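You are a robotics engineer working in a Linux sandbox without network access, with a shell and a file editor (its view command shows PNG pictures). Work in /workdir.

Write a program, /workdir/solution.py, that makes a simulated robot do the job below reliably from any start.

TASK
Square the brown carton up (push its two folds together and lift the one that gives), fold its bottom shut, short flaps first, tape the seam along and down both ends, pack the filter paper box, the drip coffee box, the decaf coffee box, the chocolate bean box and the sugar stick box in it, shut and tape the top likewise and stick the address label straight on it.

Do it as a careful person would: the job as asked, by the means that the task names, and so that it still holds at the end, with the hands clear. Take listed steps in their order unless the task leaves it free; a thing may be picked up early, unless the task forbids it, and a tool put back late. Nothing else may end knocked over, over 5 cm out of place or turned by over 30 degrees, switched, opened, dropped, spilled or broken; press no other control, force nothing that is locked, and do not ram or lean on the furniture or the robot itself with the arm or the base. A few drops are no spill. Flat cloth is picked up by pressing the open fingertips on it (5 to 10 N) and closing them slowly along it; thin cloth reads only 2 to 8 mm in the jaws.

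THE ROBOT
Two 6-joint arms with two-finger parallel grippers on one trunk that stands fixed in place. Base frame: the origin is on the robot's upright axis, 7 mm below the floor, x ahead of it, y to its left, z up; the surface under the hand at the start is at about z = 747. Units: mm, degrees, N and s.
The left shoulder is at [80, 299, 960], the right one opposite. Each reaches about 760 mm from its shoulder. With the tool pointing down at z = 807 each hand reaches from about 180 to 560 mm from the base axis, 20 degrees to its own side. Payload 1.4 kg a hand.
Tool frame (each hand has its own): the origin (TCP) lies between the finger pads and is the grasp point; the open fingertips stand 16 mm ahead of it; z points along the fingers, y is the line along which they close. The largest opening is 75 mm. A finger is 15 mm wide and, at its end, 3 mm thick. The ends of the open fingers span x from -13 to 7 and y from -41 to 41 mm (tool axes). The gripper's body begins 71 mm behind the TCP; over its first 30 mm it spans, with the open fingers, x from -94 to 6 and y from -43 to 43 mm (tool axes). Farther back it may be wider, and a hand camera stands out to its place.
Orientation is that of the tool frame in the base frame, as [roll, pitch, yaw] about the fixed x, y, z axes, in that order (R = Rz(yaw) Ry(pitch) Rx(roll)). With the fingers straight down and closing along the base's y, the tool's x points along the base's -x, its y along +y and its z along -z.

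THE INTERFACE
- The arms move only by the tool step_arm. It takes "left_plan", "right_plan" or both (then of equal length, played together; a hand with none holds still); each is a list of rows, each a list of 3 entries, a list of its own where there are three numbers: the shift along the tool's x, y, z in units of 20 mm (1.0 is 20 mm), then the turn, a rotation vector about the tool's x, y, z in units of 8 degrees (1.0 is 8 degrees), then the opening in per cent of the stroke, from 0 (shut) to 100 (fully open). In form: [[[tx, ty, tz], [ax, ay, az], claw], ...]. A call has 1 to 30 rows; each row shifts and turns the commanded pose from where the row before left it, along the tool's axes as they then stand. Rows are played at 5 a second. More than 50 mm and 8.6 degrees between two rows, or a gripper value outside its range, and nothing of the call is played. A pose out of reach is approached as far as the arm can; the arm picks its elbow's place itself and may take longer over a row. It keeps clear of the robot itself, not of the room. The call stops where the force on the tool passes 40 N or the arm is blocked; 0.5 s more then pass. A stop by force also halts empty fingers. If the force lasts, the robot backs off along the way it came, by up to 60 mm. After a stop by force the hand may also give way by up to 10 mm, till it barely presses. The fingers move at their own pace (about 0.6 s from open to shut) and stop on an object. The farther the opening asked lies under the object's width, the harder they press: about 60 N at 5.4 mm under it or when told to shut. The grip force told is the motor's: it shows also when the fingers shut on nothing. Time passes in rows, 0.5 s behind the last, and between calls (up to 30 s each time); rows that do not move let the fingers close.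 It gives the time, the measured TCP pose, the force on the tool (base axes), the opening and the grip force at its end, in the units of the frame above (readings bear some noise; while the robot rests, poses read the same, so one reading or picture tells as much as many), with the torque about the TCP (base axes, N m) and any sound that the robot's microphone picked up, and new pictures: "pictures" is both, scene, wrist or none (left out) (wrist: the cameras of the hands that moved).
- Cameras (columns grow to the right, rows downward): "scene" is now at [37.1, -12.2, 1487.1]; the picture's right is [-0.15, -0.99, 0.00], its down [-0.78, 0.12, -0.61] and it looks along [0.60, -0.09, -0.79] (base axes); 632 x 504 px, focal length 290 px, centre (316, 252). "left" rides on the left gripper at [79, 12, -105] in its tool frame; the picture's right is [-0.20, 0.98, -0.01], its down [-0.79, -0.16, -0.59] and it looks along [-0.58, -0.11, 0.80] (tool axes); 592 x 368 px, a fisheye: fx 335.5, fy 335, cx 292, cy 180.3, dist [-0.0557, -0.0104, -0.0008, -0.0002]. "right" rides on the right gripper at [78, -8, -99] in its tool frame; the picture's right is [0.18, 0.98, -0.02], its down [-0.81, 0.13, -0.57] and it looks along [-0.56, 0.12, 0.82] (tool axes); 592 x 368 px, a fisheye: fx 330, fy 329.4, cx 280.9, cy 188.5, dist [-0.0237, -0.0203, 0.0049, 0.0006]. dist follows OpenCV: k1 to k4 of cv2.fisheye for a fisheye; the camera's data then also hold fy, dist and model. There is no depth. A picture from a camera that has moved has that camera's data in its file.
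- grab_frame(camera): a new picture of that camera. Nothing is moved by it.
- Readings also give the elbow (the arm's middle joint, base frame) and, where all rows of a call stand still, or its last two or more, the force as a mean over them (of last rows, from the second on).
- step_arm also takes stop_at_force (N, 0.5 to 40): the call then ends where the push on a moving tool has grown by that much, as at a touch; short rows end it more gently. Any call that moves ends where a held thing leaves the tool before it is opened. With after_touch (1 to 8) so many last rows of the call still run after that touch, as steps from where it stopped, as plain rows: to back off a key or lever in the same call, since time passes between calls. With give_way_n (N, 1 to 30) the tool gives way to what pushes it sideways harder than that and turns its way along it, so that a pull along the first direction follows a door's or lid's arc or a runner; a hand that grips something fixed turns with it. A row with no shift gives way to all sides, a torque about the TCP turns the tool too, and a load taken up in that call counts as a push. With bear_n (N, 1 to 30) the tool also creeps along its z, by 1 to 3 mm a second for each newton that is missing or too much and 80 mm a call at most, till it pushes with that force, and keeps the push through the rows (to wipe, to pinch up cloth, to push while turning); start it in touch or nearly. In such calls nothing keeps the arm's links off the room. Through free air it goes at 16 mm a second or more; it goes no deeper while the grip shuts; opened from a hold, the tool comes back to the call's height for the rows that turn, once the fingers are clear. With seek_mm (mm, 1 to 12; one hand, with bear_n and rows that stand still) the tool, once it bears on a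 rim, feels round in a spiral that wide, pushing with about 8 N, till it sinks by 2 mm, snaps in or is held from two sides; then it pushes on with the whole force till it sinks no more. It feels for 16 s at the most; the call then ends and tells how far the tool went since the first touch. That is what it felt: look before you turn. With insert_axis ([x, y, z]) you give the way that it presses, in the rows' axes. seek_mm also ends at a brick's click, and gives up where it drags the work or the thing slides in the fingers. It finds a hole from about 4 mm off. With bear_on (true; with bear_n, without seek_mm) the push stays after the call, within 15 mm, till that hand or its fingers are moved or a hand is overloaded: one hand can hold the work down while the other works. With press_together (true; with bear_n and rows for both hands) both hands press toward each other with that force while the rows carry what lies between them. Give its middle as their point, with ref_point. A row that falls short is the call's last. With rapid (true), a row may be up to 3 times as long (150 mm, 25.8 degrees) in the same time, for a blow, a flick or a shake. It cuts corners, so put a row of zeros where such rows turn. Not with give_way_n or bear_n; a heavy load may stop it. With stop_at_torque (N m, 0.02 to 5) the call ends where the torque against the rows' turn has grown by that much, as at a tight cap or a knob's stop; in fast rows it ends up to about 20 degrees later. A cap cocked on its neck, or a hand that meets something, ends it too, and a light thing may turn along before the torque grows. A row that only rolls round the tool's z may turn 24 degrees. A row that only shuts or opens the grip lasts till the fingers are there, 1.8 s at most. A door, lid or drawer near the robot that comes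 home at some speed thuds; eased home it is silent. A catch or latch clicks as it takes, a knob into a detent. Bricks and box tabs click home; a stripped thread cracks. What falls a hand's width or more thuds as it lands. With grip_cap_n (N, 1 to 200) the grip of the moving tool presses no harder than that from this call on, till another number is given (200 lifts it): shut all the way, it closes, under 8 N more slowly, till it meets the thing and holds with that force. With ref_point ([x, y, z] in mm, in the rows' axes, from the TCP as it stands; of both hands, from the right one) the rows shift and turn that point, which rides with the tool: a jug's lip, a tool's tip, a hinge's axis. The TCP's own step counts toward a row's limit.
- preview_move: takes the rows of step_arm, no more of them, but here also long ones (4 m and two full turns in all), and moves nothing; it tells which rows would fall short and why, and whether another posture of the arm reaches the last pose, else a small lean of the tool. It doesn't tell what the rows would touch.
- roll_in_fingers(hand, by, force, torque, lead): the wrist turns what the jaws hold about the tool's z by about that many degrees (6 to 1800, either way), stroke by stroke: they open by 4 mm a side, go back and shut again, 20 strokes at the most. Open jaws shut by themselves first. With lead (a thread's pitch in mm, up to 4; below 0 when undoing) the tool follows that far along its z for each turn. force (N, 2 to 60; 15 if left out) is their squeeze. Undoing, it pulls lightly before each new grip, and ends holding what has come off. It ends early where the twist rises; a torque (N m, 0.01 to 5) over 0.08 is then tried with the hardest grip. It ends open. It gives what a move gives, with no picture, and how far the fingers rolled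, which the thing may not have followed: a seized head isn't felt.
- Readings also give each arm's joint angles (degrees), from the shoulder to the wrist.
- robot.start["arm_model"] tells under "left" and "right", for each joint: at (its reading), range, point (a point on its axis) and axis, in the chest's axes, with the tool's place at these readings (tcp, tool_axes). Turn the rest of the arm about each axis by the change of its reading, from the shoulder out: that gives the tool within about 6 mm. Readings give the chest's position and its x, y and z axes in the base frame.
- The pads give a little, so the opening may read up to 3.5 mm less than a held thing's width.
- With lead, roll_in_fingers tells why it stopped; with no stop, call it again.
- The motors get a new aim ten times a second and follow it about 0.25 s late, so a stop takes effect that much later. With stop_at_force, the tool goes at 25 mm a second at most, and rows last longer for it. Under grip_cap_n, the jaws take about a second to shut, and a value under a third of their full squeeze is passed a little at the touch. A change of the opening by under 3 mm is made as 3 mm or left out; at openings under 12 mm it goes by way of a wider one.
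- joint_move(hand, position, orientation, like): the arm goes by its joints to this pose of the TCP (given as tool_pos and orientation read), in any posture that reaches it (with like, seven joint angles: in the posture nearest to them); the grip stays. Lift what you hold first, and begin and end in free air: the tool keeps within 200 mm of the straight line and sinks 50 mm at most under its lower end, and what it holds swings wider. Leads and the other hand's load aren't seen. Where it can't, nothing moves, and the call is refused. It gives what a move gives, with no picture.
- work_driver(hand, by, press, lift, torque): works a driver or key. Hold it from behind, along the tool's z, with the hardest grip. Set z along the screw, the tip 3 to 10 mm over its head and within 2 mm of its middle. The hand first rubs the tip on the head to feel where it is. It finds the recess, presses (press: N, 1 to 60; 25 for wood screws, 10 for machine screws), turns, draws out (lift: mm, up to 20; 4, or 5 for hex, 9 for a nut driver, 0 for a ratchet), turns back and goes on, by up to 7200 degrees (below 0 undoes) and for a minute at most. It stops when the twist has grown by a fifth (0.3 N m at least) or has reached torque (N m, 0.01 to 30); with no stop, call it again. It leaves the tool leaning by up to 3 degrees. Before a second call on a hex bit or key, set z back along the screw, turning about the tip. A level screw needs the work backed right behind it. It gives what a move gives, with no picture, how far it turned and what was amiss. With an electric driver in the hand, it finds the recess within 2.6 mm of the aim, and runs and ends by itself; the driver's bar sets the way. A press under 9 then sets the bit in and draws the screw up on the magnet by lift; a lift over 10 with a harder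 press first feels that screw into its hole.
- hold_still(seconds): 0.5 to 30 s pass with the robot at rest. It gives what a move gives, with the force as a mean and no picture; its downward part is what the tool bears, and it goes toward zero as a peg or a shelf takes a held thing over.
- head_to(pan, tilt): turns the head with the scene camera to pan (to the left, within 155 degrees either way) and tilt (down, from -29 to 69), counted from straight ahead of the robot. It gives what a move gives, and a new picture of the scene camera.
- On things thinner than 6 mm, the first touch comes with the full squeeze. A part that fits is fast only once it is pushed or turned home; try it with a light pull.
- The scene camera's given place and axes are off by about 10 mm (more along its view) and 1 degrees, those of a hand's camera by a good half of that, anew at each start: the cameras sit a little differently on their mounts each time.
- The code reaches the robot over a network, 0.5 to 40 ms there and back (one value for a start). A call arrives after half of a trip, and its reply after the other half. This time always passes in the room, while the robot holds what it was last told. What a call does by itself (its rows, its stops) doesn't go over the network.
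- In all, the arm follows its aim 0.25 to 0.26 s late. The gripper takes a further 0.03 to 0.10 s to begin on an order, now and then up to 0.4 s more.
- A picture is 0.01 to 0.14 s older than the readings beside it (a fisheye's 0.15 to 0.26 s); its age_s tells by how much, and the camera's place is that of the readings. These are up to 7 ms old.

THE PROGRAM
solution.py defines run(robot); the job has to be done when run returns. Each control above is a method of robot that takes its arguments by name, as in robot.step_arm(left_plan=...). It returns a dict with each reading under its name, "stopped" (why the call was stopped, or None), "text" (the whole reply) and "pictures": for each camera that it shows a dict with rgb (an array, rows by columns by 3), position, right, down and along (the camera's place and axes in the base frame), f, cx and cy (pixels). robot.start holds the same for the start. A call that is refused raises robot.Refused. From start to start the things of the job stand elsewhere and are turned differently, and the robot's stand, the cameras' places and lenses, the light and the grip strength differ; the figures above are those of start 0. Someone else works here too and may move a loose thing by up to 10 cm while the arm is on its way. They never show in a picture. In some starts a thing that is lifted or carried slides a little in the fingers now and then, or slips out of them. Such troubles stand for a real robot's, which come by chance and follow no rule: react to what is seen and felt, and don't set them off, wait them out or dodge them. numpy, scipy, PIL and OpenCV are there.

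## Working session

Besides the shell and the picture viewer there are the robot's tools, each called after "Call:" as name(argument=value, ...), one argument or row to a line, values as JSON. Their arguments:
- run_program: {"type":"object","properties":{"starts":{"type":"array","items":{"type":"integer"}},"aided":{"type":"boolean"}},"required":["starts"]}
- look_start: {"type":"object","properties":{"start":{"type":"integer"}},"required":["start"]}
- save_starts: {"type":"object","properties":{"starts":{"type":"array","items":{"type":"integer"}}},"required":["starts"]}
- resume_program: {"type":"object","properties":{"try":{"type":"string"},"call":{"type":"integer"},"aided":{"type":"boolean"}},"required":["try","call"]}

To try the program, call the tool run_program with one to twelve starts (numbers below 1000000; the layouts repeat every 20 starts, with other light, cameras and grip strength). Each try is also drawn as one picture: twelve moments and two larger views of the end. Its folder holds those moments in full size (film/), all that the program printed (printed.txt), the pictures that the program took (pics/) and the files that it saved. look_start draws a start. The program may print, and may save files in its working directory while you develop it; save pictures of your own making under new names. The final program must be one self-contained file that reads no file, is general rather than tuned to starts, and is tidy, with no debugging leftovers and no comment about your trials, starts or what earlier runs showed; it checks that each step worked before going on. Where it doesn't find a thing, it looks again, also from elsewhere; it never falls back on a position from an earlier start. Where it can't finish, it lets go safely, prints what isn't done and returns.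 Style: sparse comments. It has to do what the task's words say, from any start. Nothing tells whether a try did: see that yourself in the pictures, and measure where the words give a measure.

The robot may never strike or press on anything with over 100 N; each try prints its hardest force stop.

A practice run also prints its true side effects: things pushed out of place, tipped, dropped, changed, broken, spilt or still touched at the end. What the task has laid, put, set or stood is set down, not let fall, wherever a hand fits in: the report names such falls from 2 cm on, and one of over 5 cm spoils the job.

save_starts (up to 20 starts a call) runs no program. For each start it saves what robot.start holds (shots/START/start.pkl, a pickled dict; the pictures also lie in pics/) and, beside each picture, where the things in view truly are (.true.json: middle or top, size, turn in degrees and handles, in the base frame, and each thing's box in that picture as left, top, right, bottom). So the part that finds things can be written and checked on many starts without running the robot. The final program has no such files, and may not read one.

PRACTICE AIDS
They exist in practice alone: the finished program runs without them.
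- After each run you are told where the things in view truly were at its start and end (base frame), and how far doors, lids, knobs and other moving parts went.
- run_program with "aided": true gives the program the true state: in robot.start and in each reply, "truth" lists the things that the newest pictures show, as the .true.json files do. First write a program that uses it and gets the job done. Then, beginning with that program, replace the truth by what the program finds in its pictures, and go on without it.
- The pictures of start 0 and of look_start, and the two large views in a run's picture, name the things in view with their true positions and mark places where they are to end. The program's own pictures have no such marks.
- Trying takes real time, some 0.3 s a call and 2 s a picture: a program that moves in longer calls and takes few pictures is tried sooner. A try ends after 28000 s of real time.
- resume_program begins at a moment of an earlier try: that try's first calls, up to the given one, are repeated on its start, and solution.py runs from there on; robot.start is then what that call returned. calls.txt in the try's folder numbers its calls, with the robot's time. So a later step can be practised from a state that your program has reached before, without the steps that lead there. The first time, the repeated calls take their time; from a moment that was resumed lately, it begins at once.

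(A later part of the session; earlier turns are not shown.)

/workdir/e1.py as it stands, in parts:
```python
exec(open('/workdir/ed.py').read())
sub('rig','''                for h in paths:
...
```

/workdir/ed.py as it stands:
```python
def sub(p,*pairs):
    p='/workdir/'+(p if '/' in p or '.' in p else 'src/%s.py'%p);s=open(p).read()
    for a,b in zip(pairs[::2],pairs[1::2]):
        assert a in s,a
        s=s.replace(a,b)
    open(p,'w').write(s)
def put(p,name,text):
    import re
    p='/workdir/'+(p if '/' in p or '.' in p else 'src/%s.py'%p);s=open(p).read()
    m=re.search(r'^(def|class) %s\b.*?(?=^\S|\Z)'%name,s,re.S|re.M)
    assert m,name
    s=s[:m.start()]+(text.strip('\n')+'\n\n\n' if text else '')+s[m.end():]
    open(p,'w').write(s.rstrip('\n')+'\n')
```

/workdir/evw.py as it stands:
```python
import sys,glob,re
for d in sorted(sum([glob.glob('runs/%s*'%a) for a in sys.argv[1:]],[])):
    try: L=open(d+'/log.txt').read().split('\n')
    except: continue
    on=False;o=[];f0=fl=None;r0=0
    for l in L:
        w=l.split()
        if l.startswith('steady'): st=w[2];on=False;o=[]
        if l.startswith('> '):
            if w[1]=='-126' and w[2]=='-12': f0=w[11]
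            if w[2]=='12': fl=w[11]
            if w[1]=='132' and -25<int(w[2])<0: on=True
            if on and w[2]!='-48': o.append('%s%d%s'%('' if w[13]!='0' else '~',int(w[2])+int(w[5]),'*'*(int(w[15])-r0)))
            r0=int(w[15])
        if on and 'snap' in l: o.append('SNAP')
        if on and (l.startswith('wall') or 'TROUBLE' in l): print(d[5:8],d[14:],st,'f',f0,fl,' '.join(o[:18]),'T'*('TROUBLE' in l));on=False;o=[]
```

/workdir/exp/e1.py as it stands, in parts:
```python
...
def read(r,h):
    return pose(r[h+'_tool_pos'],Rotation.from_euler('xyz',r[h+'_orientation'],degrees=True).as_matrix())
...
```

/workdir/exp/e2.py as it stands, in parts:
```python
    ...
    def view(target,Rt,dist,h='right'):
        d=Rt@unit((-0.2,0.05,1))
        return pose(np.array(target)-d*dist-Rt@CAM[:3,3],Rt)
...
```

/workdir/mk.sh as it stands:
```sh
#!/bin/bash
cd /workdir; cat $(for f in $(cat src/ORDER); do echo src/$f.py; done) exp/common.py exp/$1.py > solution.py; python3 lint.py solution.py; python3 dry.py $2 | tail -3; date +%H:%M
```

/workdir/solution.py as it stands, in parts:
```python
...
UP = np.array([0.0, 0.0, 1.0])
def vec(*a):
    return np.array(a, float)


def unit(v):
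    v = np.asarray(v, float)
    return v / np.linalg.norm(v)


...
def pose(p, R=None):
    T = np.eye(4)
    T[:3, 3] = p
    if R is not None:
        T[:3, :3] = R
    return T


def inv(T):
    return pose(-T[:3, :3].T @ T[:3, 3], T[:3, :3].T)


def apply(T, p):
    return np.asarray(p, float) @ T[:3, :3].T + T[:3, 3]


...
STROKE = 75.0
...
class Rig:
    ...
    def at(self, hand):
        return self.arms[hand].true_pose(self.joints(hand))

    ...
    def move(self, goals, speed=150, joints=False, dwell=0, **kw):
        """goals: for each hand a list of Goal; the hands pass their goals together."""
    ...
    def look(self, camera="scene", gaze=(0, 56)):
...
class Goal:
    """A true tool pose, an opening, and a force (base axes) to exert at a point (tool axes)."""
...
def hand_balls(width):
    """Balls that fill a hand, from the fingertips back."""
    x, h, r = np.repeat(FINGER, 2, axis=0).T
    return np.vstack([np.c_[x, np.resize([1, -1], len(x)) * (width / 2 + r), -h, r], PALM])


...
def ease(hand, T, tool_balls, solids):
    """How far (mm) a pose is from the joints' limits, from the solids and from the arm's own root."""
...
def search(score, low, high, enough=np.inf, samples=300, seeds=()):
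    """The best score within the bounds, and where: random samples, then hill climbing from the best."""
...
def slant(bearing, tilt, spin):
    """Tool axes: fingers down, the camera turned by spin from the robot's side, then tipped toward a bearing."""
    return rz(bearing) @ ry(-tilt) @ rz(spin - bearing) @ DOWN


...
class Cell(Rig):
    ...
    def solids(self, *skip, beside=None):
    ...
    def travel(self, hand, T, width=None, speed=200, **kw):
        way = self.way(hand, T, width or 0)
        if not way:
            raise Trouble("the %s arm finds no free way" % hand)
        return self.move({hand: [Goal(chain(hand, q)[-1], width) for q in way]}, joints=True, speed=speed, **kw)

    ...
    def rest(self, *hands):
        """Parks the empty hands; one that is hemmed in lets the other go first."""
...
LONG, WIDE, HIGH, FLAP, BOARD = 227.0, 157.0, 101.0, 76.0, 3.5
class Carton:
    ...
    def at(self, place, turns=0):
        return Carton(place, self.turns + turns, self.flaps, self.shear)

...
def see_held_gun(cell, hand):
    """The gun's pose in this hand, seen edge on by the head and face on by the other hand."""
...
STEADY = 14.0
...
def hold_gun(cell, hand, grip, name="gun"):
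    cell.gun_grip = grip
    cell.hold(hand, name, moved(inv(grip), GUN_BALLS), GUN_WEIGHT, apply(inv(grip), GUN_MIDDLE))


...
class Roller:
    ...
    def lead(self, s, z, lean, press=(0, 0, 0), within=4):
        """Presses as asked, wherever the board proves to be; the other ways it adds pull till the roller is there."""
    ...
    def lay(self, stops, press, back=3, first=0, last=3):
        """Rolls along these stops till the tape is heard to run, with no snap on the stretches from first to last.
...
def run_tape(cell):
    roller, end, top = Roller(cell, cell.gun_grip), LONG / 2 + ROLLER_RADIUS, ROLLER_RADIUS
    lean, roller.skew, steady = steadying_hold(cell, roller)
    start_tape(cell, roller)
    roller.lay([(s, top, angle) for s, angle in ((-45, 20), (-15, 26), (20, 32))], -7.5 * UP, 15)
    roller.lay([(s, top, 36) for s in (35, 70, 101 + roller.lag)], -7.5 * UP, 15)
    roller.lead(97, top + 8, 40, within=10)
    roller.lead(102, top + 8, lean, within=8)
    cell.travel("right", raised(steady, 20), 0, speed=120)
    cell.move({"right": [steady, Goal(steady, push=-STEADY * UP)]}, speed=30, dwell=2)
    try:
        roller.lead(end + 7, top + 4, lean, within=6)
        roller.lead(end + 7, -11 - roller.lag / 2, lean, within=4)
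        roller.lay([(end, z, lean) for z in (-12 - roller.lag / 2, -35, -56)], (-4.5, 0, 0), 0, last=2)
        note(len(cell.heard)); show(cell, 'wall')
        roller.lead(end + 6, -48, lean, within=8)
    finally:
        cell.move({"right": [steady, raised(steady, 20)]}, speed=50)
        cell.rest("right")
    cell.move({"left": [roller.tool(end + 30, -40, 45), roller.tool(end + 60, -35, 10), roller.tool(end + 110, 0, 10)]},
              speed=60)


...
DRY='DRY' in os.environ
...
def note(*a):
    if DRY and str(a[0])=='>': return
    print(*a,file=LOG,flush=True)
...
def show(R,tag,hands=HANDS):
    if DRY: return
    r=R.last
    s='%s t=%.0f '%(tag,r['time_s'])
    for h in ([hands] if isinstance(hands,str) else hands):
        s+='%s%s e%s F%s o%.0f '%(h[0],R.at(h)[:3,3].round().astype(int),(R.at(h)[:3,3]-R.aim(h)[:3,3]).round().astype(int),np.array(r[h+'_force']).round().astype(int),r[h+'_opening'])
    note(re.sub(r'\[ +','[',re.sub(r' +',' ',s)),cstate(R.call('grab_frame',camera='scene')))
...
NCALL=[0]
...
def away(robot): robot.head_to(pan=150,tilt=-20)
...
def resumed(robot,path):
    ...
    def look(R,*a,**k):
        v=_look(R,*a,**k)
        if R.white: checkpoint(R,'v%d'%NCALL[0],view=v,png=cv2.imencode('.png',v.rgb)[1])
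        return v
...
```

```bash
cd /workdir; cat src/see.py
```

```text
# Hue, saturation and lightness ranges, in log chromaticity about the camera's white.
COLOURS = {"table": (95, 160, 0.14, 9, 0), "carton": (-82, -30, 0.12, 0.58, 0), "red": (-33, 24, 0.45, 9, 0),
           "handle": (-47, 24, 0.45, 9, 0), "roll": (-75, -30, 0.45, 9, 0), "grey": (-180, 180, 0, 0.25, 0),
           "label": (-180, 180, 0, 0.22, 1.45), "sheet": (-180, 180, 0, 0.2, 1.1),
           "filter paper box": (-180, 180, 0, 0.2, 1.15), "drip coffee box": (-72, -34, 0.55, 9, 0),
           "decaf coffee box": (163, 200, 0.33, 9, 0), "chocolate bean box": (0, 60, 0.2, 0.8, 0),
           "sugar stick box": (-105, -72, 0.45, 9, 0)}


def chroma(view):
    smooth = cv2.GaussianBlur(view.rgb.astype(np.float32), (0, 0), 0.7)
    logs = np.log(smooth + 8)
    return logs[..., 0] - logs[..., 1] + 1j * (logs[..., 2] - logs[..., 1]), smooth.mean(2)


def middling(tints):
    return np.median(tints.real) + 1j * np.median(tints.imag)


def white_balance(views):
    """A camera's tint on white things; the table's lightness and tint; the saturation of any broad green surface."""
    tint, light = (np.array(a) for a in zip(*map(chroma, views)))
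    pale = (np.abs(tint - (0.06 - 0.12j)) < 0.22) & (light < 225)
    white = middling(tint[pale & (light > np.percentile(light[pale], 96))])
    table = ((tint - white) * np.exp(-2.3j)).real > 0.15
    green = (np.abs(np.angle(white - tint, deg=True) - 5) < 25) & (np.abs(np.abs(tint - white) - 0.32) < 0.17)
    return white, np.median(light[table]), middling(tint[table]) - white, abs(middling(tint[green]) - white) if green.mean() > 0.01 else 0


def coloured(view, name):
    if not hasattr(view, "tint"):
        tint, light = chroma(view)
        view.tint, view.light = (tint - view.white[0]) * (light < 236), light / view.white[1]
        view.tint.imag = np.maximum(view.tint.imag, -1.1)
    first, last, weakest, strongest, darkest = COLOURS[name]
    hue, strength = np.angle(view.tint, deg=True), np.abs(view.tint)
    if name == "decaf coffee box":
        weakest = max(weakest, view.white[3] + 0.12)
    return ((hue - first) % 360 <= last - first) & (strength >= weakest) & (strength < strongest) & (view.light > darkest)


def bare(view):
    return coloured(view, "table") & (np.abs(view.tint / view.white[2] - 1) < 0.45)


def grown(mask, by):
    return cv2.dilate(mask.astype(np.uint8), np.ones((2 * by + 1,) * 2, np.uint8)) > 0


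def blobs(mask, least):
    """The mask's patches, largest first, each as its outline."""
    outlines = cv2.findContours(mask.astype(np.uint8), cv2.RETR_EXTERNAL, cv2.CHAIN_APPROX_NONE)[0]
    return [c[:, 0] for c in sorted(outlines, key=cv2.contourArea, reverse=True) if cv2.contourArea(c) >= least]


def filled(view, outlines):
    return cv2.drawContours(np.zeros(view.rgb.shape[:2], np.uint8), list(outlines), -1, 1, -1) > 0


def ahead(view, block):
    return (block.T[:3, 3] - view.T[:3, 3]) @ view.T[:3, 2] > 30


def hidden(cell, view, point=None, skip=()):
    """The pixels that the robot covers, and known things that are nearer than the point."""
    eye = view.T[:3, 3]
    mask = view.cover([PLATE.corners()] * (view.camera == "scene"), 2).astype(np.uint8)
    for hand, (q, width) in view.hands.items():
        balls = arm_balls(hand, q, hand_balls(width), whole=True)
        for *centre, radius in balls[:32] if hand == view.camera else balls:
            if (centre - eye) @ view.T[:3, 2] > radius:
                at = view.project(centre + (radius + 5) * np.vstack([view.T[:3, :3].T, np.zeros(3)]))
                cv2.circle(mask, tuple(at[3].astype(int).tolist()), int(np.linalg.norm(at - at[3], axis=1).max() * 1.1) + 1, 1, -1)
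    if point is not None:
        nearer = [b for b in cell.solids("table", "trunk", *skip).blocks if b.T[2, 3] + b.size.max() / 2 > point[2]
                  and np.linalg.norm(b.T[:3, 3] - eye) < np.linalg.norm(point - eye) and ahead(view, b)]
        mask |= view.cover([b.balls(60)[:, :3] for b in nearer])
    return mask > 0


def match(layers, start, span, samples=60):
    """Fit outlines to pictures. Each layer is a view, its pixels' weights, the convex parts shape(v) to lay over them,
    and perhaps parts that screen these. Gives the v that covers the most weight, how well the first layer is filled, and that weight."""
    start, span = np.array(start, float), np.array(span, float)
    windows = []
    for view, weights, *shapes in layers:
        seen = view.project(np.vstack([p for step in np.vstack([np.diag(span), -np.diag(span)]) for p in shapes[0](start + step)]))
        low, high = (np.clip(p, 0, weights.shape[::-1]).astype(int) for p in (seen.min(0) - 8, seen.max(0) + 8))
        if (high - low).min() > 3:
            zoom = 360 / (high - low).max()
            field = cv2.resize(weights[low[1]:high[1], low[0]:high[0]].astype(np.float32), None, fx=zoom, fy=zoom)
            windows.append((view, shapes, low, zoom, field, cv2.GaussianBlur(field, (0, 0), max(2, 0.9 * zoom))))
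        elif not windows:
            return start, 0.0, 0.0

    def drawn(v, view, shapes, low, zoom, field, _):
        canvas = np.zeros(field.shape, np.uint8)
        for ink, parts in zip((1, 0), (shape(v) for shape in shapes)):
            if parts:
                points = 8 * ((view.project(np.vstack(parts)) - low + 0.5) * zoom - 0.5)
                for part in np.split(np.clip(points, -1e5, 1e5).astype(np.int32), np.cumsum([len(p) for p in parts])[:-1]):
                    cv2.fillConvexPoly(canvas, cv2.convexHull(part), ink, shift=3)
        return canvas

    def score(v):
        doubt, canvases = 0.002 * np.sum(((v - start) / span) ** 2), [drawn(v, *w) for w in windows]
        return sum((cv2.mean(w[5], c)[0] - doubt) * cv2.countNonZero(c) / w[3] ** 2 for w, c in zip(windows, canvases))

    v = search(score, start - span, start + span, samples=samples, seeds=[start])[1]
    for step in (1.0, -0.5):
        simplex = v + step * np.vstack([np.zeros(len(v)), np.diag(np.minimum(span, 3))])
        v = minimize(lambda u: -score(u), v, method="Nelder-Mead", options={"initial_simplex": simplex, "xatol": 0.1, "fatol": 9}).x
    covered = windows[0][4][drawn(v, *windows[0]) > 0]
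    return v, covered.sum() / (np.maximum(np.abs(covered), 0.2).sum() + 1), score(v)


def weighed(mask, covered):
    return np.where(mask, 1.0, np.where(covered, 0.0, -1.0))


def on_table(cell, view, outline, height=0.0):
    return view.on_plane(outline, (0, 0, cell.table + height))


def footprint(points):
    """Middle, turn of the longer side, and sides of the smallest rectangle round the points."""
    (x, y), (a, b), turn = cv2.minAreaRect(points[:, :2].astype(np.float32))
    return vec(x, y, wrap(turn + 90 * (b > a), 180)), max(a, b), min(a, b)


def patches(cell, view, mask, height, sizes, beyond=60):
    """The mask's patches over the table whose longer side lies within the sizes, with their footprints."""
    for outline in blobs(mask, 12):
        if view.rays(outline)[:, 2].max() < -0.1:
            middle, length, _ = footprint(on_table(cell, view, outline, height))
            if sizes[0] < length < sizes[1] and cell.inland(middle) > -beyond:
                yield outline, middle


def find_table(cell, view, points):
    over = points[(np.abs(points[:, :2] - (430, 50)) < (280, 380)).all(1) & (np.abs(points[:, 2] - 755) < 50), 2]
    cell.table = max(over, key=lambda z: np.sum(np.abs(over - z) < 2)) - 13
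    cell.blocks["table"] = [Block(pose((600, 0, cell.table - 50)), (1400, 3000, 100))]
    outlines = blobs(opened(bare(view) & ~hidden(cell, view), 3), 1500)
    if not outlines:
        raise Trouble("the table is not in sight")
    cell.edges = ConvexHull(on_table(cell, view, np.vstack(outlines))[:, :2]).equations


def find_sheet(cell, view):
    """The instruction sheet that stands on the table, to keep clear of it."""
    paper = opened(filled(view, blobs(coloured(view, "sheet") & ~hidden(cell, view), 1500)), 15)
    for outline in blobs(paper, 1500):
        lower = outline[outline[:, 1] > outline[:, 1].max() - 70]
        hull = cv2.approxPolyDP(cv2.convexHull(on_table(cell, view, lower)[:, :2].astype(np.float32)), 20, True)[:, 0]
        sides = [(a, b) for a, b in zip(hull, np.roll(hull, 1, 0)) if abs(a[1] - b[1]) > 200 and cell.inland((a + b) / 2) > 0]
        if sides:
            a, b = min(sides, key=lambda ends: ends[0][0] + ends[1][0])
            turn = wrap(math.degrees(math.atan2(*(a - b)[::-1])) - 90, 180)
            v, quality, _ = match([(view, weighed(paper, False), lambda v: [sheet_block(spot(cell, *v)).corners()])],
                                  (*(a + b) / 2, turn), (40, 60, 12))
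            note('sheet', v, round(quality, 2))
            if quality > 0.7:
                cell.blocks.setdefault("sheet", []).append(sheet_block(spot(cell, *v)))


def find_flat_in(cell, view):
    mask = opened(filled(view, blobs(opened(coloured(view, "carton"), 3) & (cell.inland(ground(cell, view)) > 0), 500)), 9)
    starts = [(*cell.flat[:2, 3], heading(cell.flat))] if cell.flat is not None else []
    for _, (x, y, turn) in patches(cell, view, mask, 8, (250, 520)):
        starts.append((*((x, y) + 75 * rz(wrap(turn - 90, 180))[:2, 1]), wrap(turn - 90, 180)))
    for start in starts:
        weights = carton_weights(cell, view, vec(*start[:2], cell.table))
        v, quality, _ = match([(view, weights, lambda v: [flat_block(spot(cell, *v)).corners()])], start, (50, 50, 20))
        vnote('flat', v, round(quality, 2))
        if quality > 0.7 and abs(v[2]) < 65:
            cell.card_light = np.median(view.light[view.cover([flat_block(spot(cell, *v)).corners()]) & (weights > 0)])
            return spot(cell, *v)


def ground(cell, view):
    rays = view.rays(np.dstack(np.indices(view.rgb.shape[:2])[::-1]))
    return view.T[:3, 3] + rays * ((cell.table - view.T[2, 3]) / np.minimum(rays[..., 2:], -0.01))


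def carton_weights(cell, view, middle):
    """Brown counts for less where the room beyond the table, the tape roll or the orange box may be brown too."""
    brown = opened(coloured(view, "carton") | coloured(view, "roll"), 2) > 0
    similar = [b.corners() for n in ("gun", "sheet", "drip coffee box") for b in cell.blocks.get(n, [])]
    doubtful = (cell.inland(ground(cell, view)) < 0) | view.cover(similar, 1)
    covered = hidden(cell, view, middle, ["carton"]) | (coloured(view, "sheet") & ("label" in cell.holding.values()))
    weights = weighed(brown | filled(view, blobs(brown & ~doubtful, 500)), covered)
    return np.where((doubtful | hidden(cell, view)) & (weights > 0), 0.3, weights)


def find_gun_in(cell, view, expected=None):
    mask = coloured(view, "red")
    found = [middle[:2] for _, middle in patches(cell, view, opened(mask, 2), 48, (55, 190))]
    starts = [] if expected is None else [(*expected[:2, 3], heading(expected))]
    for hub, handle in itertools.permutations(found, 2):
        if 100 < np.linalg.norm(hub - handle) < 155:
            turn = math.degrees(math.atan2(*(hub - handle)[::-1])) - 12
            starts.append((*(hub - rz(turn)[:2, :2] @ (32, 11)), turn))
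    layer = view, weighed(mask, hidden(cell, view)), lambda v: gun_parts(raised(spot(cell, *v), 29), view)[:2]
    for start in starts:
        v, quality, _ = match([layer], start, (15, 15, 10), 10)
        vnote('gun', v, round(quality, 2))
        if quality > 0.7:
            return raised(spot(cell, *v), 29)


def gun_layers(view, against, posed):
    """Its handle, its hub and all of it, each with the weight of the pixels that are not of that colour."""
    red = coloured(view, "red")
    masks = (coloured(view, "handle"), slice(1)), (red, slice(1, 2)), (red | coloured(view, "roll"), slice(3))
    return [(view, np.where(mask, 1, against), lambda v, part=part: gun_parts(posed(v), view)[part], lambda v: gun_screen(posed(v), view))
            for mask, part in masks]


def find_fallen_gun_in(cell, view):
    """Tries each way of lying, turned all round about whatever may be the handle."""
    handle, fits = pose((-88, -18, 0)), [(0, None)]
    lookalikes = view.cover([b.corners() for name in ("carton", "drip coffee box") for b in cell.blocks.get(name, [])])
    own = (coloured(view, "red") | coloured(view, "roll")) & ~lookalikes

    def shown(G):
        return own[view.cover(gun_parts(G, view)) & ~view.cover(gun_screen(G, view))]

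    def promise(G):
        return np.sum(shown(G) - 0.4) + 10 * min(cell.inland(G[:3, 3]) + 50, 0)

    def guesses():
        for outline, _ in patches(cell, view, opened(coloured(view, "red"), 2), 48, (30, 230), 250):
            for rest in GUN_RESTS:
                at = on_table(cell, view, outline, (rest @ handle)[2, 3]).mean(0)
                yield max((pose(at, rz(turn) @ rest[:3, :3]) @ inv(handle) for turn in range(0, 360, 12)), key=promise)

    for G in guesses():
        def posed(v):
            pivot = pose((G @ handle)[:3, 3], rz(heading(G)))
            return pivot @ pose((*v[:2], 0), rz(v[2]) @ ry(v[3])) @ inv(pivot) @ G

        covered = hidden(cell, view, G[:3, 3], ["gun"]) | coloured(view, "carton")
        against = weighed(False, covered) * np.where(bare(view), 1, 0.6)
        v, quality, weight = match(gun_layers(view, against, posed)[::-1], np.zeros(4), (25, 25, 12, 3), 20)
        grip = coloured(view, "red")[view.cover(gun_parts(posed(v), view)[:1])]
        vnote('  fallen', posed(v), quality, weight, promise(posed(v)), *(part.sum() / (part.size + 1) for part in (grip, shown(posed(v)))))
        if quality > 0.35 and all(part.sum() > 0.3 * part.size for part in (grip, shown(posed(v)))):
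            fits.append((weight + promise(posed(v)), posed(v)))
    return max(fits, key=lambda fit: fit[0])[1]


def find_handle_in(cell, view, G):
    """The gun's sideways place by its handle alone, for a hand too near to see the rest."""
    def posed(v):
        return pose(v[0] * rz(heading(G))[:, 1]) @ G

    own = coloured(view, "red") | (np.abs(np.angle(view.tint, deg=True)) < 24) & (np.abs(view.tint) > 0.25)
    weights = np.select([own, bare(view), hidden(cell, view)], [1, -1, 0], -0.3)
    v, quality, _ = match([(view, weights, lambda v: gun_parts(posed(v), view)[:1], lambda v: gun_screen(posed(v), view))], [0], [30], 20)
    vnote('  handle', v.round(), round(quality, 2))
    return posed(v) if quality > 0.5 and abs(v[0]) < 35 else None


def find_label_in(cell, view):
    fits = []
    for outline, middle in patches(cell, view, opened(coloured(view, "label"), 2), FEEDER[2], (70, 135)):
        face = filled(view, [cv2.convexHull(outline)])
        dark = (view.light < 0.45 * np.median(view.light[face])) & ~bare(view)
        if np.mean(dark[grown(face, 7) & ~grown(face, 2)]) > 0.25:
            fits.append(match([(view, weighed(face, hidden(cell, view)),
                                lambda v: [Block(raised(spot(cell, *v), FEEDER[2]), LABEL).corners()])], (*middle[:2], wrap(middle[2], 90)), (15, 15, 20), 10))
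    v, quality, _ = max(fits, key=lambda fit: fit[1], default=(None, 0, 0))
    vnote('label', v, round(quality, 2))
    return raised(spot(cell, *v), FEEDER[2]) if quality > 0.75 else None


def find_box_in(cell, view, name):
    """The box, and how much of it fits for certain."""
    white, known = name == "filter paper box", cell.blocks.get(name, [])
    others = ["gun", "feeder", "sheet"] + [n for n in BOXES if white and n != name] + ["carton"] * (cell.carton is not None)
    taken = view.cover([b.corners() for n in others for b in cell.blocks.get(n, []) if ahead(view, b)], 1) & ~bare(view)
    mask = coloured(view, name) & ~taken & ~hidden(cell, view)
    mask = opened(cv2.morphologyEx(mask.astype(np.uint8), cv2.MORPH_CLOSE, np.ones((3, 3), np.uint8)), 3)
    fits = [(0, None, 0)]
    for outline, middle in patches(cell, view, mask, 25, (35, 190)):
        patch = filled(view, [cv2.convexHull(outline)])
        lit = np.percentile(view.light[patch], 80)
        if lit < (1.3 if white else 0.6):
            continue
        top = filled(view, [cv2.convexHull(np.argwhere(patch & (view.light > 0.75 * lit))[:, ::-1].astype(np.int32))])
        covered = taken | hidden(cell, view, vec(*middle[:2], cell.table + 20), [name]) & ~opened(bare(view), 3).astype(bool)
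        for block in known:
            expected = view.cover([block.corners()])
            shown = expected & ~grown(covered, 1)
            if shown.sum() < 0.85 * expected.sum() and np.sum(shown & patch) > 0.72 * np.sum(shown | patch):
                return block, 1.0
        for size in BOXES[name][WAYS_UP]:
            v, quality, weight = match([(view, weighed(top, covered), lambda v: [lying(cell, v, size).corners()[1::2]]),
                                        (view, 0.5 * weighed(patch, covered | (view.light < 0.55 * lit)),
                                         lambda v: [lying(cell, v, size).corners()])], middle, (25, 25, 90), 30)
            fitted = view.cover([lying(cell, v, size).corners()], 1)
            quality, unseen = quality * np.mean(fitted[patch]), np.mean(covered[fitted | patch])
            vnote('  ', size, round(quality, 2), round(weight / (top.sum() + 0.5 * patch.sum()), 2), round(unseen, 2))
            if quality > 0.4:
                doubt = (size[2] > BOXES[name][2]) * (0.05 + 0.4 * unseen) + 0.3 * (1 - quality)
                fits.append((weight / (top.sum() + 0.5 * patch.sum()) - doubt, lying(cell, v, size), quality - unseen / 2))
    return max(fits, key=lambda fit: fit[0])[1:]


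def lying(cell, v, size):
    return Block(raised(spot(cell, *v), size[2] / 2), size)


def fit_carton(cell, view, guess, reach):
    """The carton near its guessed place, with the lean of its walls and of its open flaps."""
    end = int(guess.turns > 1)
    loose = 0.01 + 25 * (guess.turns % 2) * (guess.flaps[end] < 45)

    def posed(v):
        carton = Carton(spot(cell, *v[:3]), guess.turns, guess.flaps, v[3])
        carton.flaps[end] = v[4:6]
        return carton

    def shrunk(v):
        carton = posed(v)
        return [p + v[6] / 100 * (carton.body[:3, 3] - p) for p in carton.parts()]

    start = (*guess.place[:2, 3], heading(guess.place), 0, *guess.flaps[end], 1)
    span = (reach, reach, 8 + reach / 4, 0.01 + 25 * (guess.flaps[0, 0] < 45), *loose, 3)
    weights = carton_weights(cell, view, guess.body[:3, 3] - 40 * UP)
    v, quality, _ = match([(view, weights, shrunk)], start, span, 2 * reach)
    outline = view.cover(posed(v).parts(), 2)
    spill = np.sum((weights == 1) & grown(outline, 12) & ~outline) / max(np.sum((weights != 0) & outline), 1)
    shading = np.mean((view.cover(posed(v).lid()) == (view.light > 0.75 * cell.card_light))[outline & (weights > 0)])
    vnote('  fit', guess.turns, v.round(), round(quality, 2), round(spill, 2), round(shading, 2))
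    return quality - 2 * spill, shading, posed(np.r_[v[:4], np.where(guess.flaps[end] < 45, np.minimum(v[4:6], 30), guess.flaps[end])])


def find_carton_in(cell, view, rolls=(0,)):
    """Its outline is much the same however it is rolled; the lit top tells these apart."""
    known, fits = cell.carton, []
    for n in rolls:
        for reach in (25, 130) * (0 <= known.turns + n <= 3):
            quality, shading, carton = fit_carton(cell, view, known.at(known.place, n), reach)
            if quality > 0.6:
                fits.append((quality + shading - 0.15 * abs(n), carton))
            if quality > 0.82:
                break
    return max(fits, key=lambda fit: fit[0], default=(0, None))[1]


def glances(cell):
    """Pictures to search in: as things stand, with the hands out of the way, then from elsewhere."""
    yield cell.look()
    cell.rest()
    for gaze in ((0, 56), (25, 48), (-25, 48)):
        yield cell.look(gaze=gaze)
    if cell.carton and not cell.holding["left"]:
        yield close_look(cell, None, apply(cell.carton.place, (WIDE / 2 + 50, LONG / 2 + 20, 20)))
    for hand in HANDS:
        if not cell.holding[hand]:
            for T in (chain(hand, vec(*q))[-1] for q in (SURVEY[4], SURVEY[-1])):
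                if ease(hand, T, hand_balls(STROKE), cell.solids(beside=hand)) > 15:
                    cell.travel(hand, T, STROKE, dwell=2)
                    yield cell.look(hand)
            cell.rest(hand)


def look_for(cell, name, finder, *args):
    for view in glances(cell):
        found = finder(cell, view, *args)
        if found is not None:
            return found
    raise Trouble("the %s is nowhere to be seen" % name)


def alike(expected, found, within=12):
    return found is not None and gap(expected, found)[0] < within and abs(wrap(heading(found) - heading(expected), 180)) < within


def confirm(cell, name, place, seen_there):
    """The arms may hinder a last look, so a place that a clear look has since borne out is not doubted again."""
    if not seen_there and not alike(place, cell.doubted, 4):
        cell.doubted = place
        raise Trouble("the %s is not where it was" % name)


def set_carton(cell, carton):
    cell.carton, cell.blocks["carton"] = carton, [carton.block]


def see_carton(cell, rolls=(0,)):
    set_carton(cell, look_for(cell, "carton", find_carton_in, rolls))
    return cell.carton


def confirm_carton(cell):
    if cell.carton is None:
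        return confirm(cell, "carton", cell.flat, alike(cell.flat, find_flat_in(cell, cell.look())))
    found = find_carton_in(cell, cell.look())
    confirm(cell, "carton", cell.carton.place, alike(cell.carton.place, found and found.place))


def box_weights(cell, view, name, box, margin):
    """For a box's whole outline, lit or in shadow, within the margin of its guessed place."""
    inside, around = (view.cover([Block(box.T, box.size + (m, m, 0)).corners()]) for m in (0, margin))
    sheet = view.cover([b.balls(60)[:, :3] for b in cell.blocks.get("sheet", []) if ahead(view, b)], 8)
    own, covered, unsure = coloured(view, name), hidden(cell, view), sheet & (name == "filter paper box")
    if name == "filter paper box":
        own = (np.abs(view.tint) < 0.22 + 0.1 * (view.light > 1.6)) & ((view.tint / view.white[2]).real < 0.15) & ~covered | own & inside
    parts = blobs(opened(own & (inside & ~unsure | around & ~sheet & (cell.inland(ground(cell, view)) > 20)), 3), inside.sum() / 40)
    body, glare = filled(view, parts and [cv2.convexHull(np.vstack(parts))]), inside & (view.light > 1.25)
    return np.select([opened(bare(view), 5) > 0, body, own & inside, covered, glare], [-1, 1, 0.2, 0, 0.05], -0.2)


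def close_look(cell, name, point):
    """A picture from the nearer hand, with nothing between its camera and the point."""
    hand, solids = HANDS[int(point[1] < 0)], cell.solids(name)
    bearing = math.degrees(math.atan2(*(point - foot(hand))[1::-1]))

    def eye(v):
        R = slant(bearing + v[0], v[1], bearing + v[0])
        return pose(point - v[2] * R @ unit(vec(-0.5, 0, 0.87)), R)

    def tool(v):
        return eye(v) @ pose(-cell.arms[hand].mount[:3, 3])

    def score(v):
        sight = solids.room(np.c_[np.linspace(point, eye(v)[:3, 3], 9)[2:], np.zeros(7)])
        return 3 * min(ease(hand, tool(v), hand_balls(STROKE), solids), 25) + min(sight, 45) - abs(v[1] + 10) / 3 - abs(v[2] - 280) / 10

    cell.travel(hand, tool(search(score, (-60, -25, 240), (60, 35, 340), 117, 60, [(0, -10, 280)])[1]), STROKE, dwell=2)
    view = cell.look(hand)
    cell.rest(hand)
    return view


def find_box_closely(cell, far, name, guess):
    views, fits = (close_look(cell, name, guess.T[:3, 3]), far), []
    weights = [share * box_weights(cell, view, name, guess, 120) for view, share in zip(views, (1, 4))]
    for size in BOXES[name][WAYS_UP]:
        v, quality, weight = match([(view, w, lambda v: [lying(cell, v, size).corners()]) for view, w in zip(views, weights)],
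                                   (*guess.T[:2, 3], heading(guess.T)), (70, 70, 100), 200)
        vnote('  ', size, v.round(), round(quality, 2), round(weight))
        fits.append((weight, lying(cell, v, size) if quality > 0.7 else None))
    return max(fits, key=lambda fit: fit[0])[1]


def confirm_box(cell, hand, name):
    """A last look from the hand, which also mends small errors in the box's turn and sideways place."""
    view, box = cell.look(hand), cell.blocks[name][0]
    v, quality, _ = match([(view, box_weights(cell, view, name, box, 50), lambda v: [lying(cell, v, box.size).corners()])],
                          (*box.T[:2, 3], heading(box.T)), (15, 15, 20), 20)
    error = inv(box.T) @ lying(cell, v, box.size).T
    note('  hover', error[:2, 3].round(), round(heading(error)), round(quality, 2))
    there = quality > 0.7 and np.all(np.abs((*error[:2, 3], heading(error))) < (27, 14, 22))
    confirm(cell, name, box.T, there)
    if there:
        box.T = box.T @ pose((0, error[1, 3], 0), error[:3, :3])
    return box.T


def see_flat(cell):
    cell.flat = look_for(cell, "flat carton", find_flat_in)
    cell.blocks["carton"] = [flat_block(cell.flat)]
    return cell.flat


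def see_gun(cell):
    G = look_for(cell, "tape gun", find_fallen_gun_in if cell.gun_out else find_gun_in)
    cell.blocks["gun"] = gun_blocks(G)
    return G


def see_held_gun(cell, hand):
    """The gun's pose in this hand, seen edge on by the head and face on by the other hand."""
    expected, pivot = cell.at(hand) @ inv(cell.gun_grip), pose(cell.gun_grip[:3, 3])

    def posed(v):
        return expected @ pivot @ nudge(v) @ inv(pivot)

    def layers(view):
        return gun_layers(view, weighed(False, hidden(cell, view) & coloured(view, "grey")), posed)

    v, quality, _ = match(layers(cell.look(other(hand))) + layers(cell.look()), np.zeros(6), (20, 8, 5, 2, 2, 15))
    note('  held', v.round(1), round(quality, 2))
    if quality < 0.4:
        raise Trouble("the tape gun is not seen in the %s hand" % hand)
    return posed(v)


def see_label(cell):
    cell.label = look_for(cell, "address label", find_label_in)
    cell.blocks["feeder"] = feeder_blocks(cell.label)
    return cell.label


def see_boxes(cell):
    missing = [n for n in BOXES if n not in cell.packed][::-1]
    cell.rest()
    for view in glances(cell):
        for name in missing[:]:
            block, surety = find_box_in(cell, view, name)
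            if block and (surety < 0.8 or block.size[2] > BOXES[name][2] or alike(block.T, cell.doubted)):
                note('  close', name[:5], round(surety, 2)); bnote(cell, name, block)
                block = find_box_closely(cell, view, name, block) or surety > 0.65 and block
                bnote(cell, name, block)
                if block and alike(block.T, cell.doubted):
                    cell.doubted = block.T
            if block:
                cell.blocks[name] = [block]
                missing.remove(name)
        if not missing:
            return
    if missing != [cell.lost_over_carton]:
        raise Trouble("the %s is nowhere to be seen" % missing[0])
    cell.packed += missing


def get_ready(cell):
    views = survey(cell)
    points = fit_calibration(cell, views)
    cell.white = {c: white_balance([v for v in views if v.camera == c]) for c in HANDS + ("scene",)}
    view = cell.look()
    find_table(cell, view, points)
    find_sheet(cell, view)


def find_things(cell):
    cell.gun_home = see_gun(cell)
    see_label(cell)
    see_flat(cell)
    see_boxes(cell)
```

```bash
cd /workdir; python3 - <<'EOF'
exec(open('/workdir/ed.py').read())
sub('tape','''        roller.lead(end + 7, -11 - roller.lag / 2, lean, within=4)
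        roller.lay([(end, z, lean) for z in (-12 - roller.lag / 2, -35, -56)], (-4.5, 0, 0), 0, last=2)
        note(len(cell.heard)); show(cell, 'wall')
        roller.lead(end + 6, -48, lean, within=8)
    finally:
''','''        roller.lead(end + 7, below, lean, within=4)
        roller.lay([(end, z, lean) for z in (below - 1, -37, -56)], (-4.5, 0, 0), 0, last=2)
        note(len(cell.heard)); show(cell, 'wall')
        roller.lead(end + 6, -48, lean, within=8)
    except Trouble:
        cell.move({"left": [roller.tool(end + 15, z, lean) for z in (0, top + 25)]}, speed=40)
        raise
    finally:
''','''    cell.move({"right": [steady, Goal(steady, push=-STEADY * UP)]}, speed=30, dwell=2)
''','''    cell.move({"right": [steady, Goal(steady, push=-STEADY * UP)]}, speed=30, dwell=2)
    below = -14 - roller.lag / 2
''')
EOF
cat > exp/wall.py <<'EOF'
def peek(R):
    rim=R.carton.rim;point=apply(rim,vec(0,-LONG/2,-25));hand='right';solids=R.solids(beside='right')
    def tool(v):
        Rm=slant(v[0],v[1],v[0]);return pose(point-v[2]*Rm@unit(vec(-0.5,0,0.87)),Rm)@pose(-R.arms[hand].mount[:3,3])
    def score(v):
        T=tool(v);d=unit(point-apply(T,R.arms[hand].mount[:3,3]))
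        return min(ease(hand,T,hand_balls(STROKE),solids),20)+30*d@rim[:3,1]
    val,v=search(score,(0,0,230),(140,90,340),99,400);note('peek',val,v)
    R.travel(hand,tool(v),STROKE,dwell=2);view=R.look(hand)
    if not DRY: cv2.imwrite('peek%d.png'%NCALL[0],view.rgb[...,::-1])
    R.rest(hand)
def run(robot):
    R,_=resumed(robot,'/workdir/runs/094_start810/ck_v304.pkl')
    try:
        hold_gun(R,'left',inv(see_held_gun(R,'left'))@R.at('left'));R.rest('right')
        run_tape(R);peek(R)
    except Exception: note('CRASH',traceback.format_exc()[-900:])
    away(robot)
EOF
sed -n 70,78p runs/094_start810/log.txt; sed -n 300,310p runs/094_start810/calls.txt; ./mk.sh wall; sed -i 's/below = -14 - roller.lag/below = -24 - roller.lag/' solution.py
```

```text
  fist right 20 [  21.    3. -170.]
moved t=479 l[475 233 902] e[-2 -2 -1] F[-1 4 0] o0 r[472 -24 905] e[3 0 3] F[2 -5 0] o0  C[407 104 865] y-94 t90 bbf=52 bw=88 fbf=52 lbf=98 rbf=100 
>let go t=482 l[479 256 902] e[0 0 -1] F[-2 -2 0] o0 r[467 -46 899] e[-1 -1 -2] F[0 1 -1] o0  C[408 104 865] y-95 t90 bbf=52 bw=88 fbf=52 lbf=98 rbf=100 
carton@281 1 [481.  98.] -4 off [ 3. -6.] 2 shear 0 [90. 55.] err [-3.  4.] 1 tilt 90
  gun [ 352. -297.  768.] -2 [0. 0. 1.] right -3 0
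  gun hover [-3. -1.  0.]
  held [ 3.2 -2.2  1.2 -1.9 -2.  -1.4] 0.97
  held [-2.2 -1.1  1.6 -1.9  1.1 -3.5] 0.98
steady 42 85-2 [  5.4 -28.5 -45.9  39.8  38.8  15.6]
300 522.5 s step_arm
301 524.0 s step_arm
302 525.7 s step_arm
303 525.8 s grab_frame
304 525.8 s grab_frame
305 530.5 s step_arm
306 531.2 s joint_move
307 538.0 s step_arm
308 542.5 s step_arm
309 542.5 s grab_frame
310 546.8 s step_arm
peek 49.99994535201465 [ 86.4  60.1 333.2]
peek 49.99994535201465 [ 86.4  60.1 333.2]
dry ok
21:32
```

Call:
resume_program(
  try="094_start810",
  call=304,
  aided=true,
)

```text
start 810: the program ran to its end; ended at 643 s after 54 calls; force stops 0; side effects: mo gun is still touched; picture: runs/095_start810/film.png
truly, at the start (base frame, mm): brown carton middle [391.0, 27.0, 740.0], turned -94.0 degrees; filter paper box middle [277.0, 240.0, 752.0], turned 21.0 degrees; brown carton inside top [347.0, 30.0, 817.0], turned -94.0 degrees; drip coffee box middle [318.0, 398.0, 758.0], turned 101.0 degrees; decaf coffee box middle [520.0, 273.0, 758.0], turned -7.0 degrees; chocolate bean box middle [475.0, 165.0, 755.0], turned -22.0 degrees; sugar stick box middle [514.0, 363.0, 753.0], turned 55.0 degrees; address label middle [320.0, -512.0, 813.0], turned -88.0 degrees; label feeder middle [353.0, -510.0, 776.0], turned -88.0 degrees; red tape gun middle [348.0, -298.0, 767.0], turned -3.0 degrees; slate coaster middle [395.0, 657.0, 742.0], turned -47.0 degrees; brown carton right bottom flap middle [293.0, -151.0, 743.0], turned to -0.0 degrees (shut 90.0, open 0.0); brown carton right wall middle [377.0, -158.0, 743.0], turned to 2.0 degrees (shut 90.0, open 0.0); brown carton back bottom flap middle [291.0, -116.0, 749.0], turned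 to 0.0 degrees (shut 90.0, open 0.0); size sign middle [567.0, 644.0, 773.0], turned -78.0 degrees; brown carton back wall middle [380.0, -123.0, 749.0], turned to 178.0 degrees (shut 90.0, open 0.0)
truly, at the end (base frame, mm): brown carton middle [409.0, 107.0, 865.0], turned -95.0 degrees; filter paper box middle [403.0, 368.0, 752.0], turned 98.0 degrees; brown carton inside top [486.0, 101.0, 909.0], turned -95.0 degrees; drip coffee box middle [318.0, 398.0, 758.0], turned 101.0 degrees; decaf coffee box middle [587.0, 433.0, 758.0], turned -25.0 degrees; chocolate bean box middle [398.0, 471.0, 755.0], turned -1.0 degrees; sugar stick box middle [514.0, 363.0, 753.0], turned 55.0 degrees; address label middle [320.0, -512.0, 813.0], turned -88.0 degrees; red tape gun middle [471.0, -112.0, 1069.0], turned 90.0 degrees; label feeder middle [353.0, -510.0, 776.0], turned -88.0 degrees; brown carton front bottom flap middle [447.0, 104.0, 915.0], turned to 90.6 degrees (shut 90.0, open 0.0); brown carton back bottom flap middle [525.0, 104.0, 915.0], turned to 90.5 degrees (shut 90.0, open 0.0); carton leaflet middle [664.0, -189.0, 871.0], turned -89.0 degrees; brown carton back wall middle [563.0, 101.0, 865.0], turned to 87.7 degrees (shut 90.0, open 0.0); roast sample tin middle [231.0, -794.0, 769.0], turned -96.0 degrees; brown carton left bottom flap middle [494.0, 177.0, 906.0], turned to 97.8 degrees (shut 90.0, open 0.0)
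truly, parts that move: brown carton right bottom flap turns from 90 (shut) to 0 (open) degrees: -0 at the start, -0 to 168.3 on the way, 100.2 at the end; brown carton right wall turns from 90 (shut) to 0 (open) degrees: 2 at the start, 2 to 135 on the way, 92.3 at the end; brown carton back bottom flap turns from 90 (shut) to 0 (open) degrees: 0 at the start, -1.4 to 90.6 on the way, 90.5 at the end; brown carton back wall turns from 90 (shut) to 0 (open) degrees: 178 at the start, 45 to 178 on the way, 87.7 at the end; brown carton back top flap turns from 90 (shut) to 0 (open) degrees: 0 at the start, 0 to 1.2 on the way, 0.2 at the end; brown carton left bottom flap turns from 90 (shut) to 0 (open) degrees: 0 at the start, 0 to 164.2 on the way, 97.8 at the end; brown carton left wall turns from 90 (shut) to 0 (open) degrees: 2 at the start, 2 to 135 on the way, 92.4 at the end; brown carton front bottom flap turns from 90 (shut) to 0 (open) degrees: 0 at the start, -5.3 to 90.6 on the way, 90.6 at the end
```

```bash
cd /workdir; python3 evw.py 095; tail -22 runs/095_start810/log.txt | cut -c1-150; python3 -c "
import cv2,glob
a=cv2.imread(glob.glob('runs/095_start810/peek*')[0]);cv2.imwrite('v/a.png',cv2.resize(a,None,fx=2,fy=2,interpolation=cv2.INTER_CUBIC))"
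```

```text
> -50 12 -5 1 0 d 0.7 -0.4 0.0 f -1 p -7.5 r 2
> -45 12 -3 1 0 d 0.7 -0.4 0.0 f -1 p -7.5 r 2
> -15 12 -1 0 -1 d 0.7 -0.4 0.0 f -2 p -7.5 r 3
> 20 12 0 0 -1 d 0.7 -0.4 0.0 f -3 p -7.5 r 4
> 35 12 -3 0 -1 d 0.7 -0.4 0.0 f -4 p -7.5 r 5
> 70 12 -2 0 0 d 0.7 -0.4 0.0 f -5 p -7.5 r 6
> 107 12 -3 -2 0 d 0.7 -0.4 0.0 f -5 p -7.5 r 7
> 97 20 5 -1 4 d 0.7 -0.4 -0.0 f 0 p 0 r 7
> 102 20 2 -2 3 d 0.7 -0.4 -0.0 f 0 p 0 r 7
> 132 16 3 -1 3 d 0.7 -0.4 -0.0 f 0 p 0 r 7
> 132 -27 3 -1 3 d 0.7 -0.4 -0.0 f 0 p 0 r 7
> 126 -28 -3 -6 -3 d 0.0 -0.4 -0.0 f 0 p -4.5 r 8
> 126 -28 0 -2 -1 d 0.0 0.3 0.2 f -3 p -4.5 r 8
> 126 -37 1 0 6 d 0.0 0.3 0.2 f -3 p -4.5 r 8
> 126 -56 -1 1 10 d 0.0 0.3 0.2 f -3 p -4.5 r 8
> 126 -56 0 1 9 d 0.0 0.2 -0.5 f -3 p -4.5 r 8
> 126 -56 0 1 3 d 0.0 0.1 -1.2 f -3 p -4.5 r 9
9
wall t=614 l[453 -231 915] e[0 0 5] F[-3 0 -2] o22 r[438 50 928] e[-4 1 -2] F[0 0 16] o0  C[408 106 865] y-95 t90 bbf=90 bw=88 fbf=91 lbf=98 rbf=100 
> 132 -48 1 1 -7 d -0.0 0.1 -1.2 f 0 p 0 r 9
  !call 353  heard: snap
peek 49.999867166133285 [ 86.6  60.2 334.6]
```

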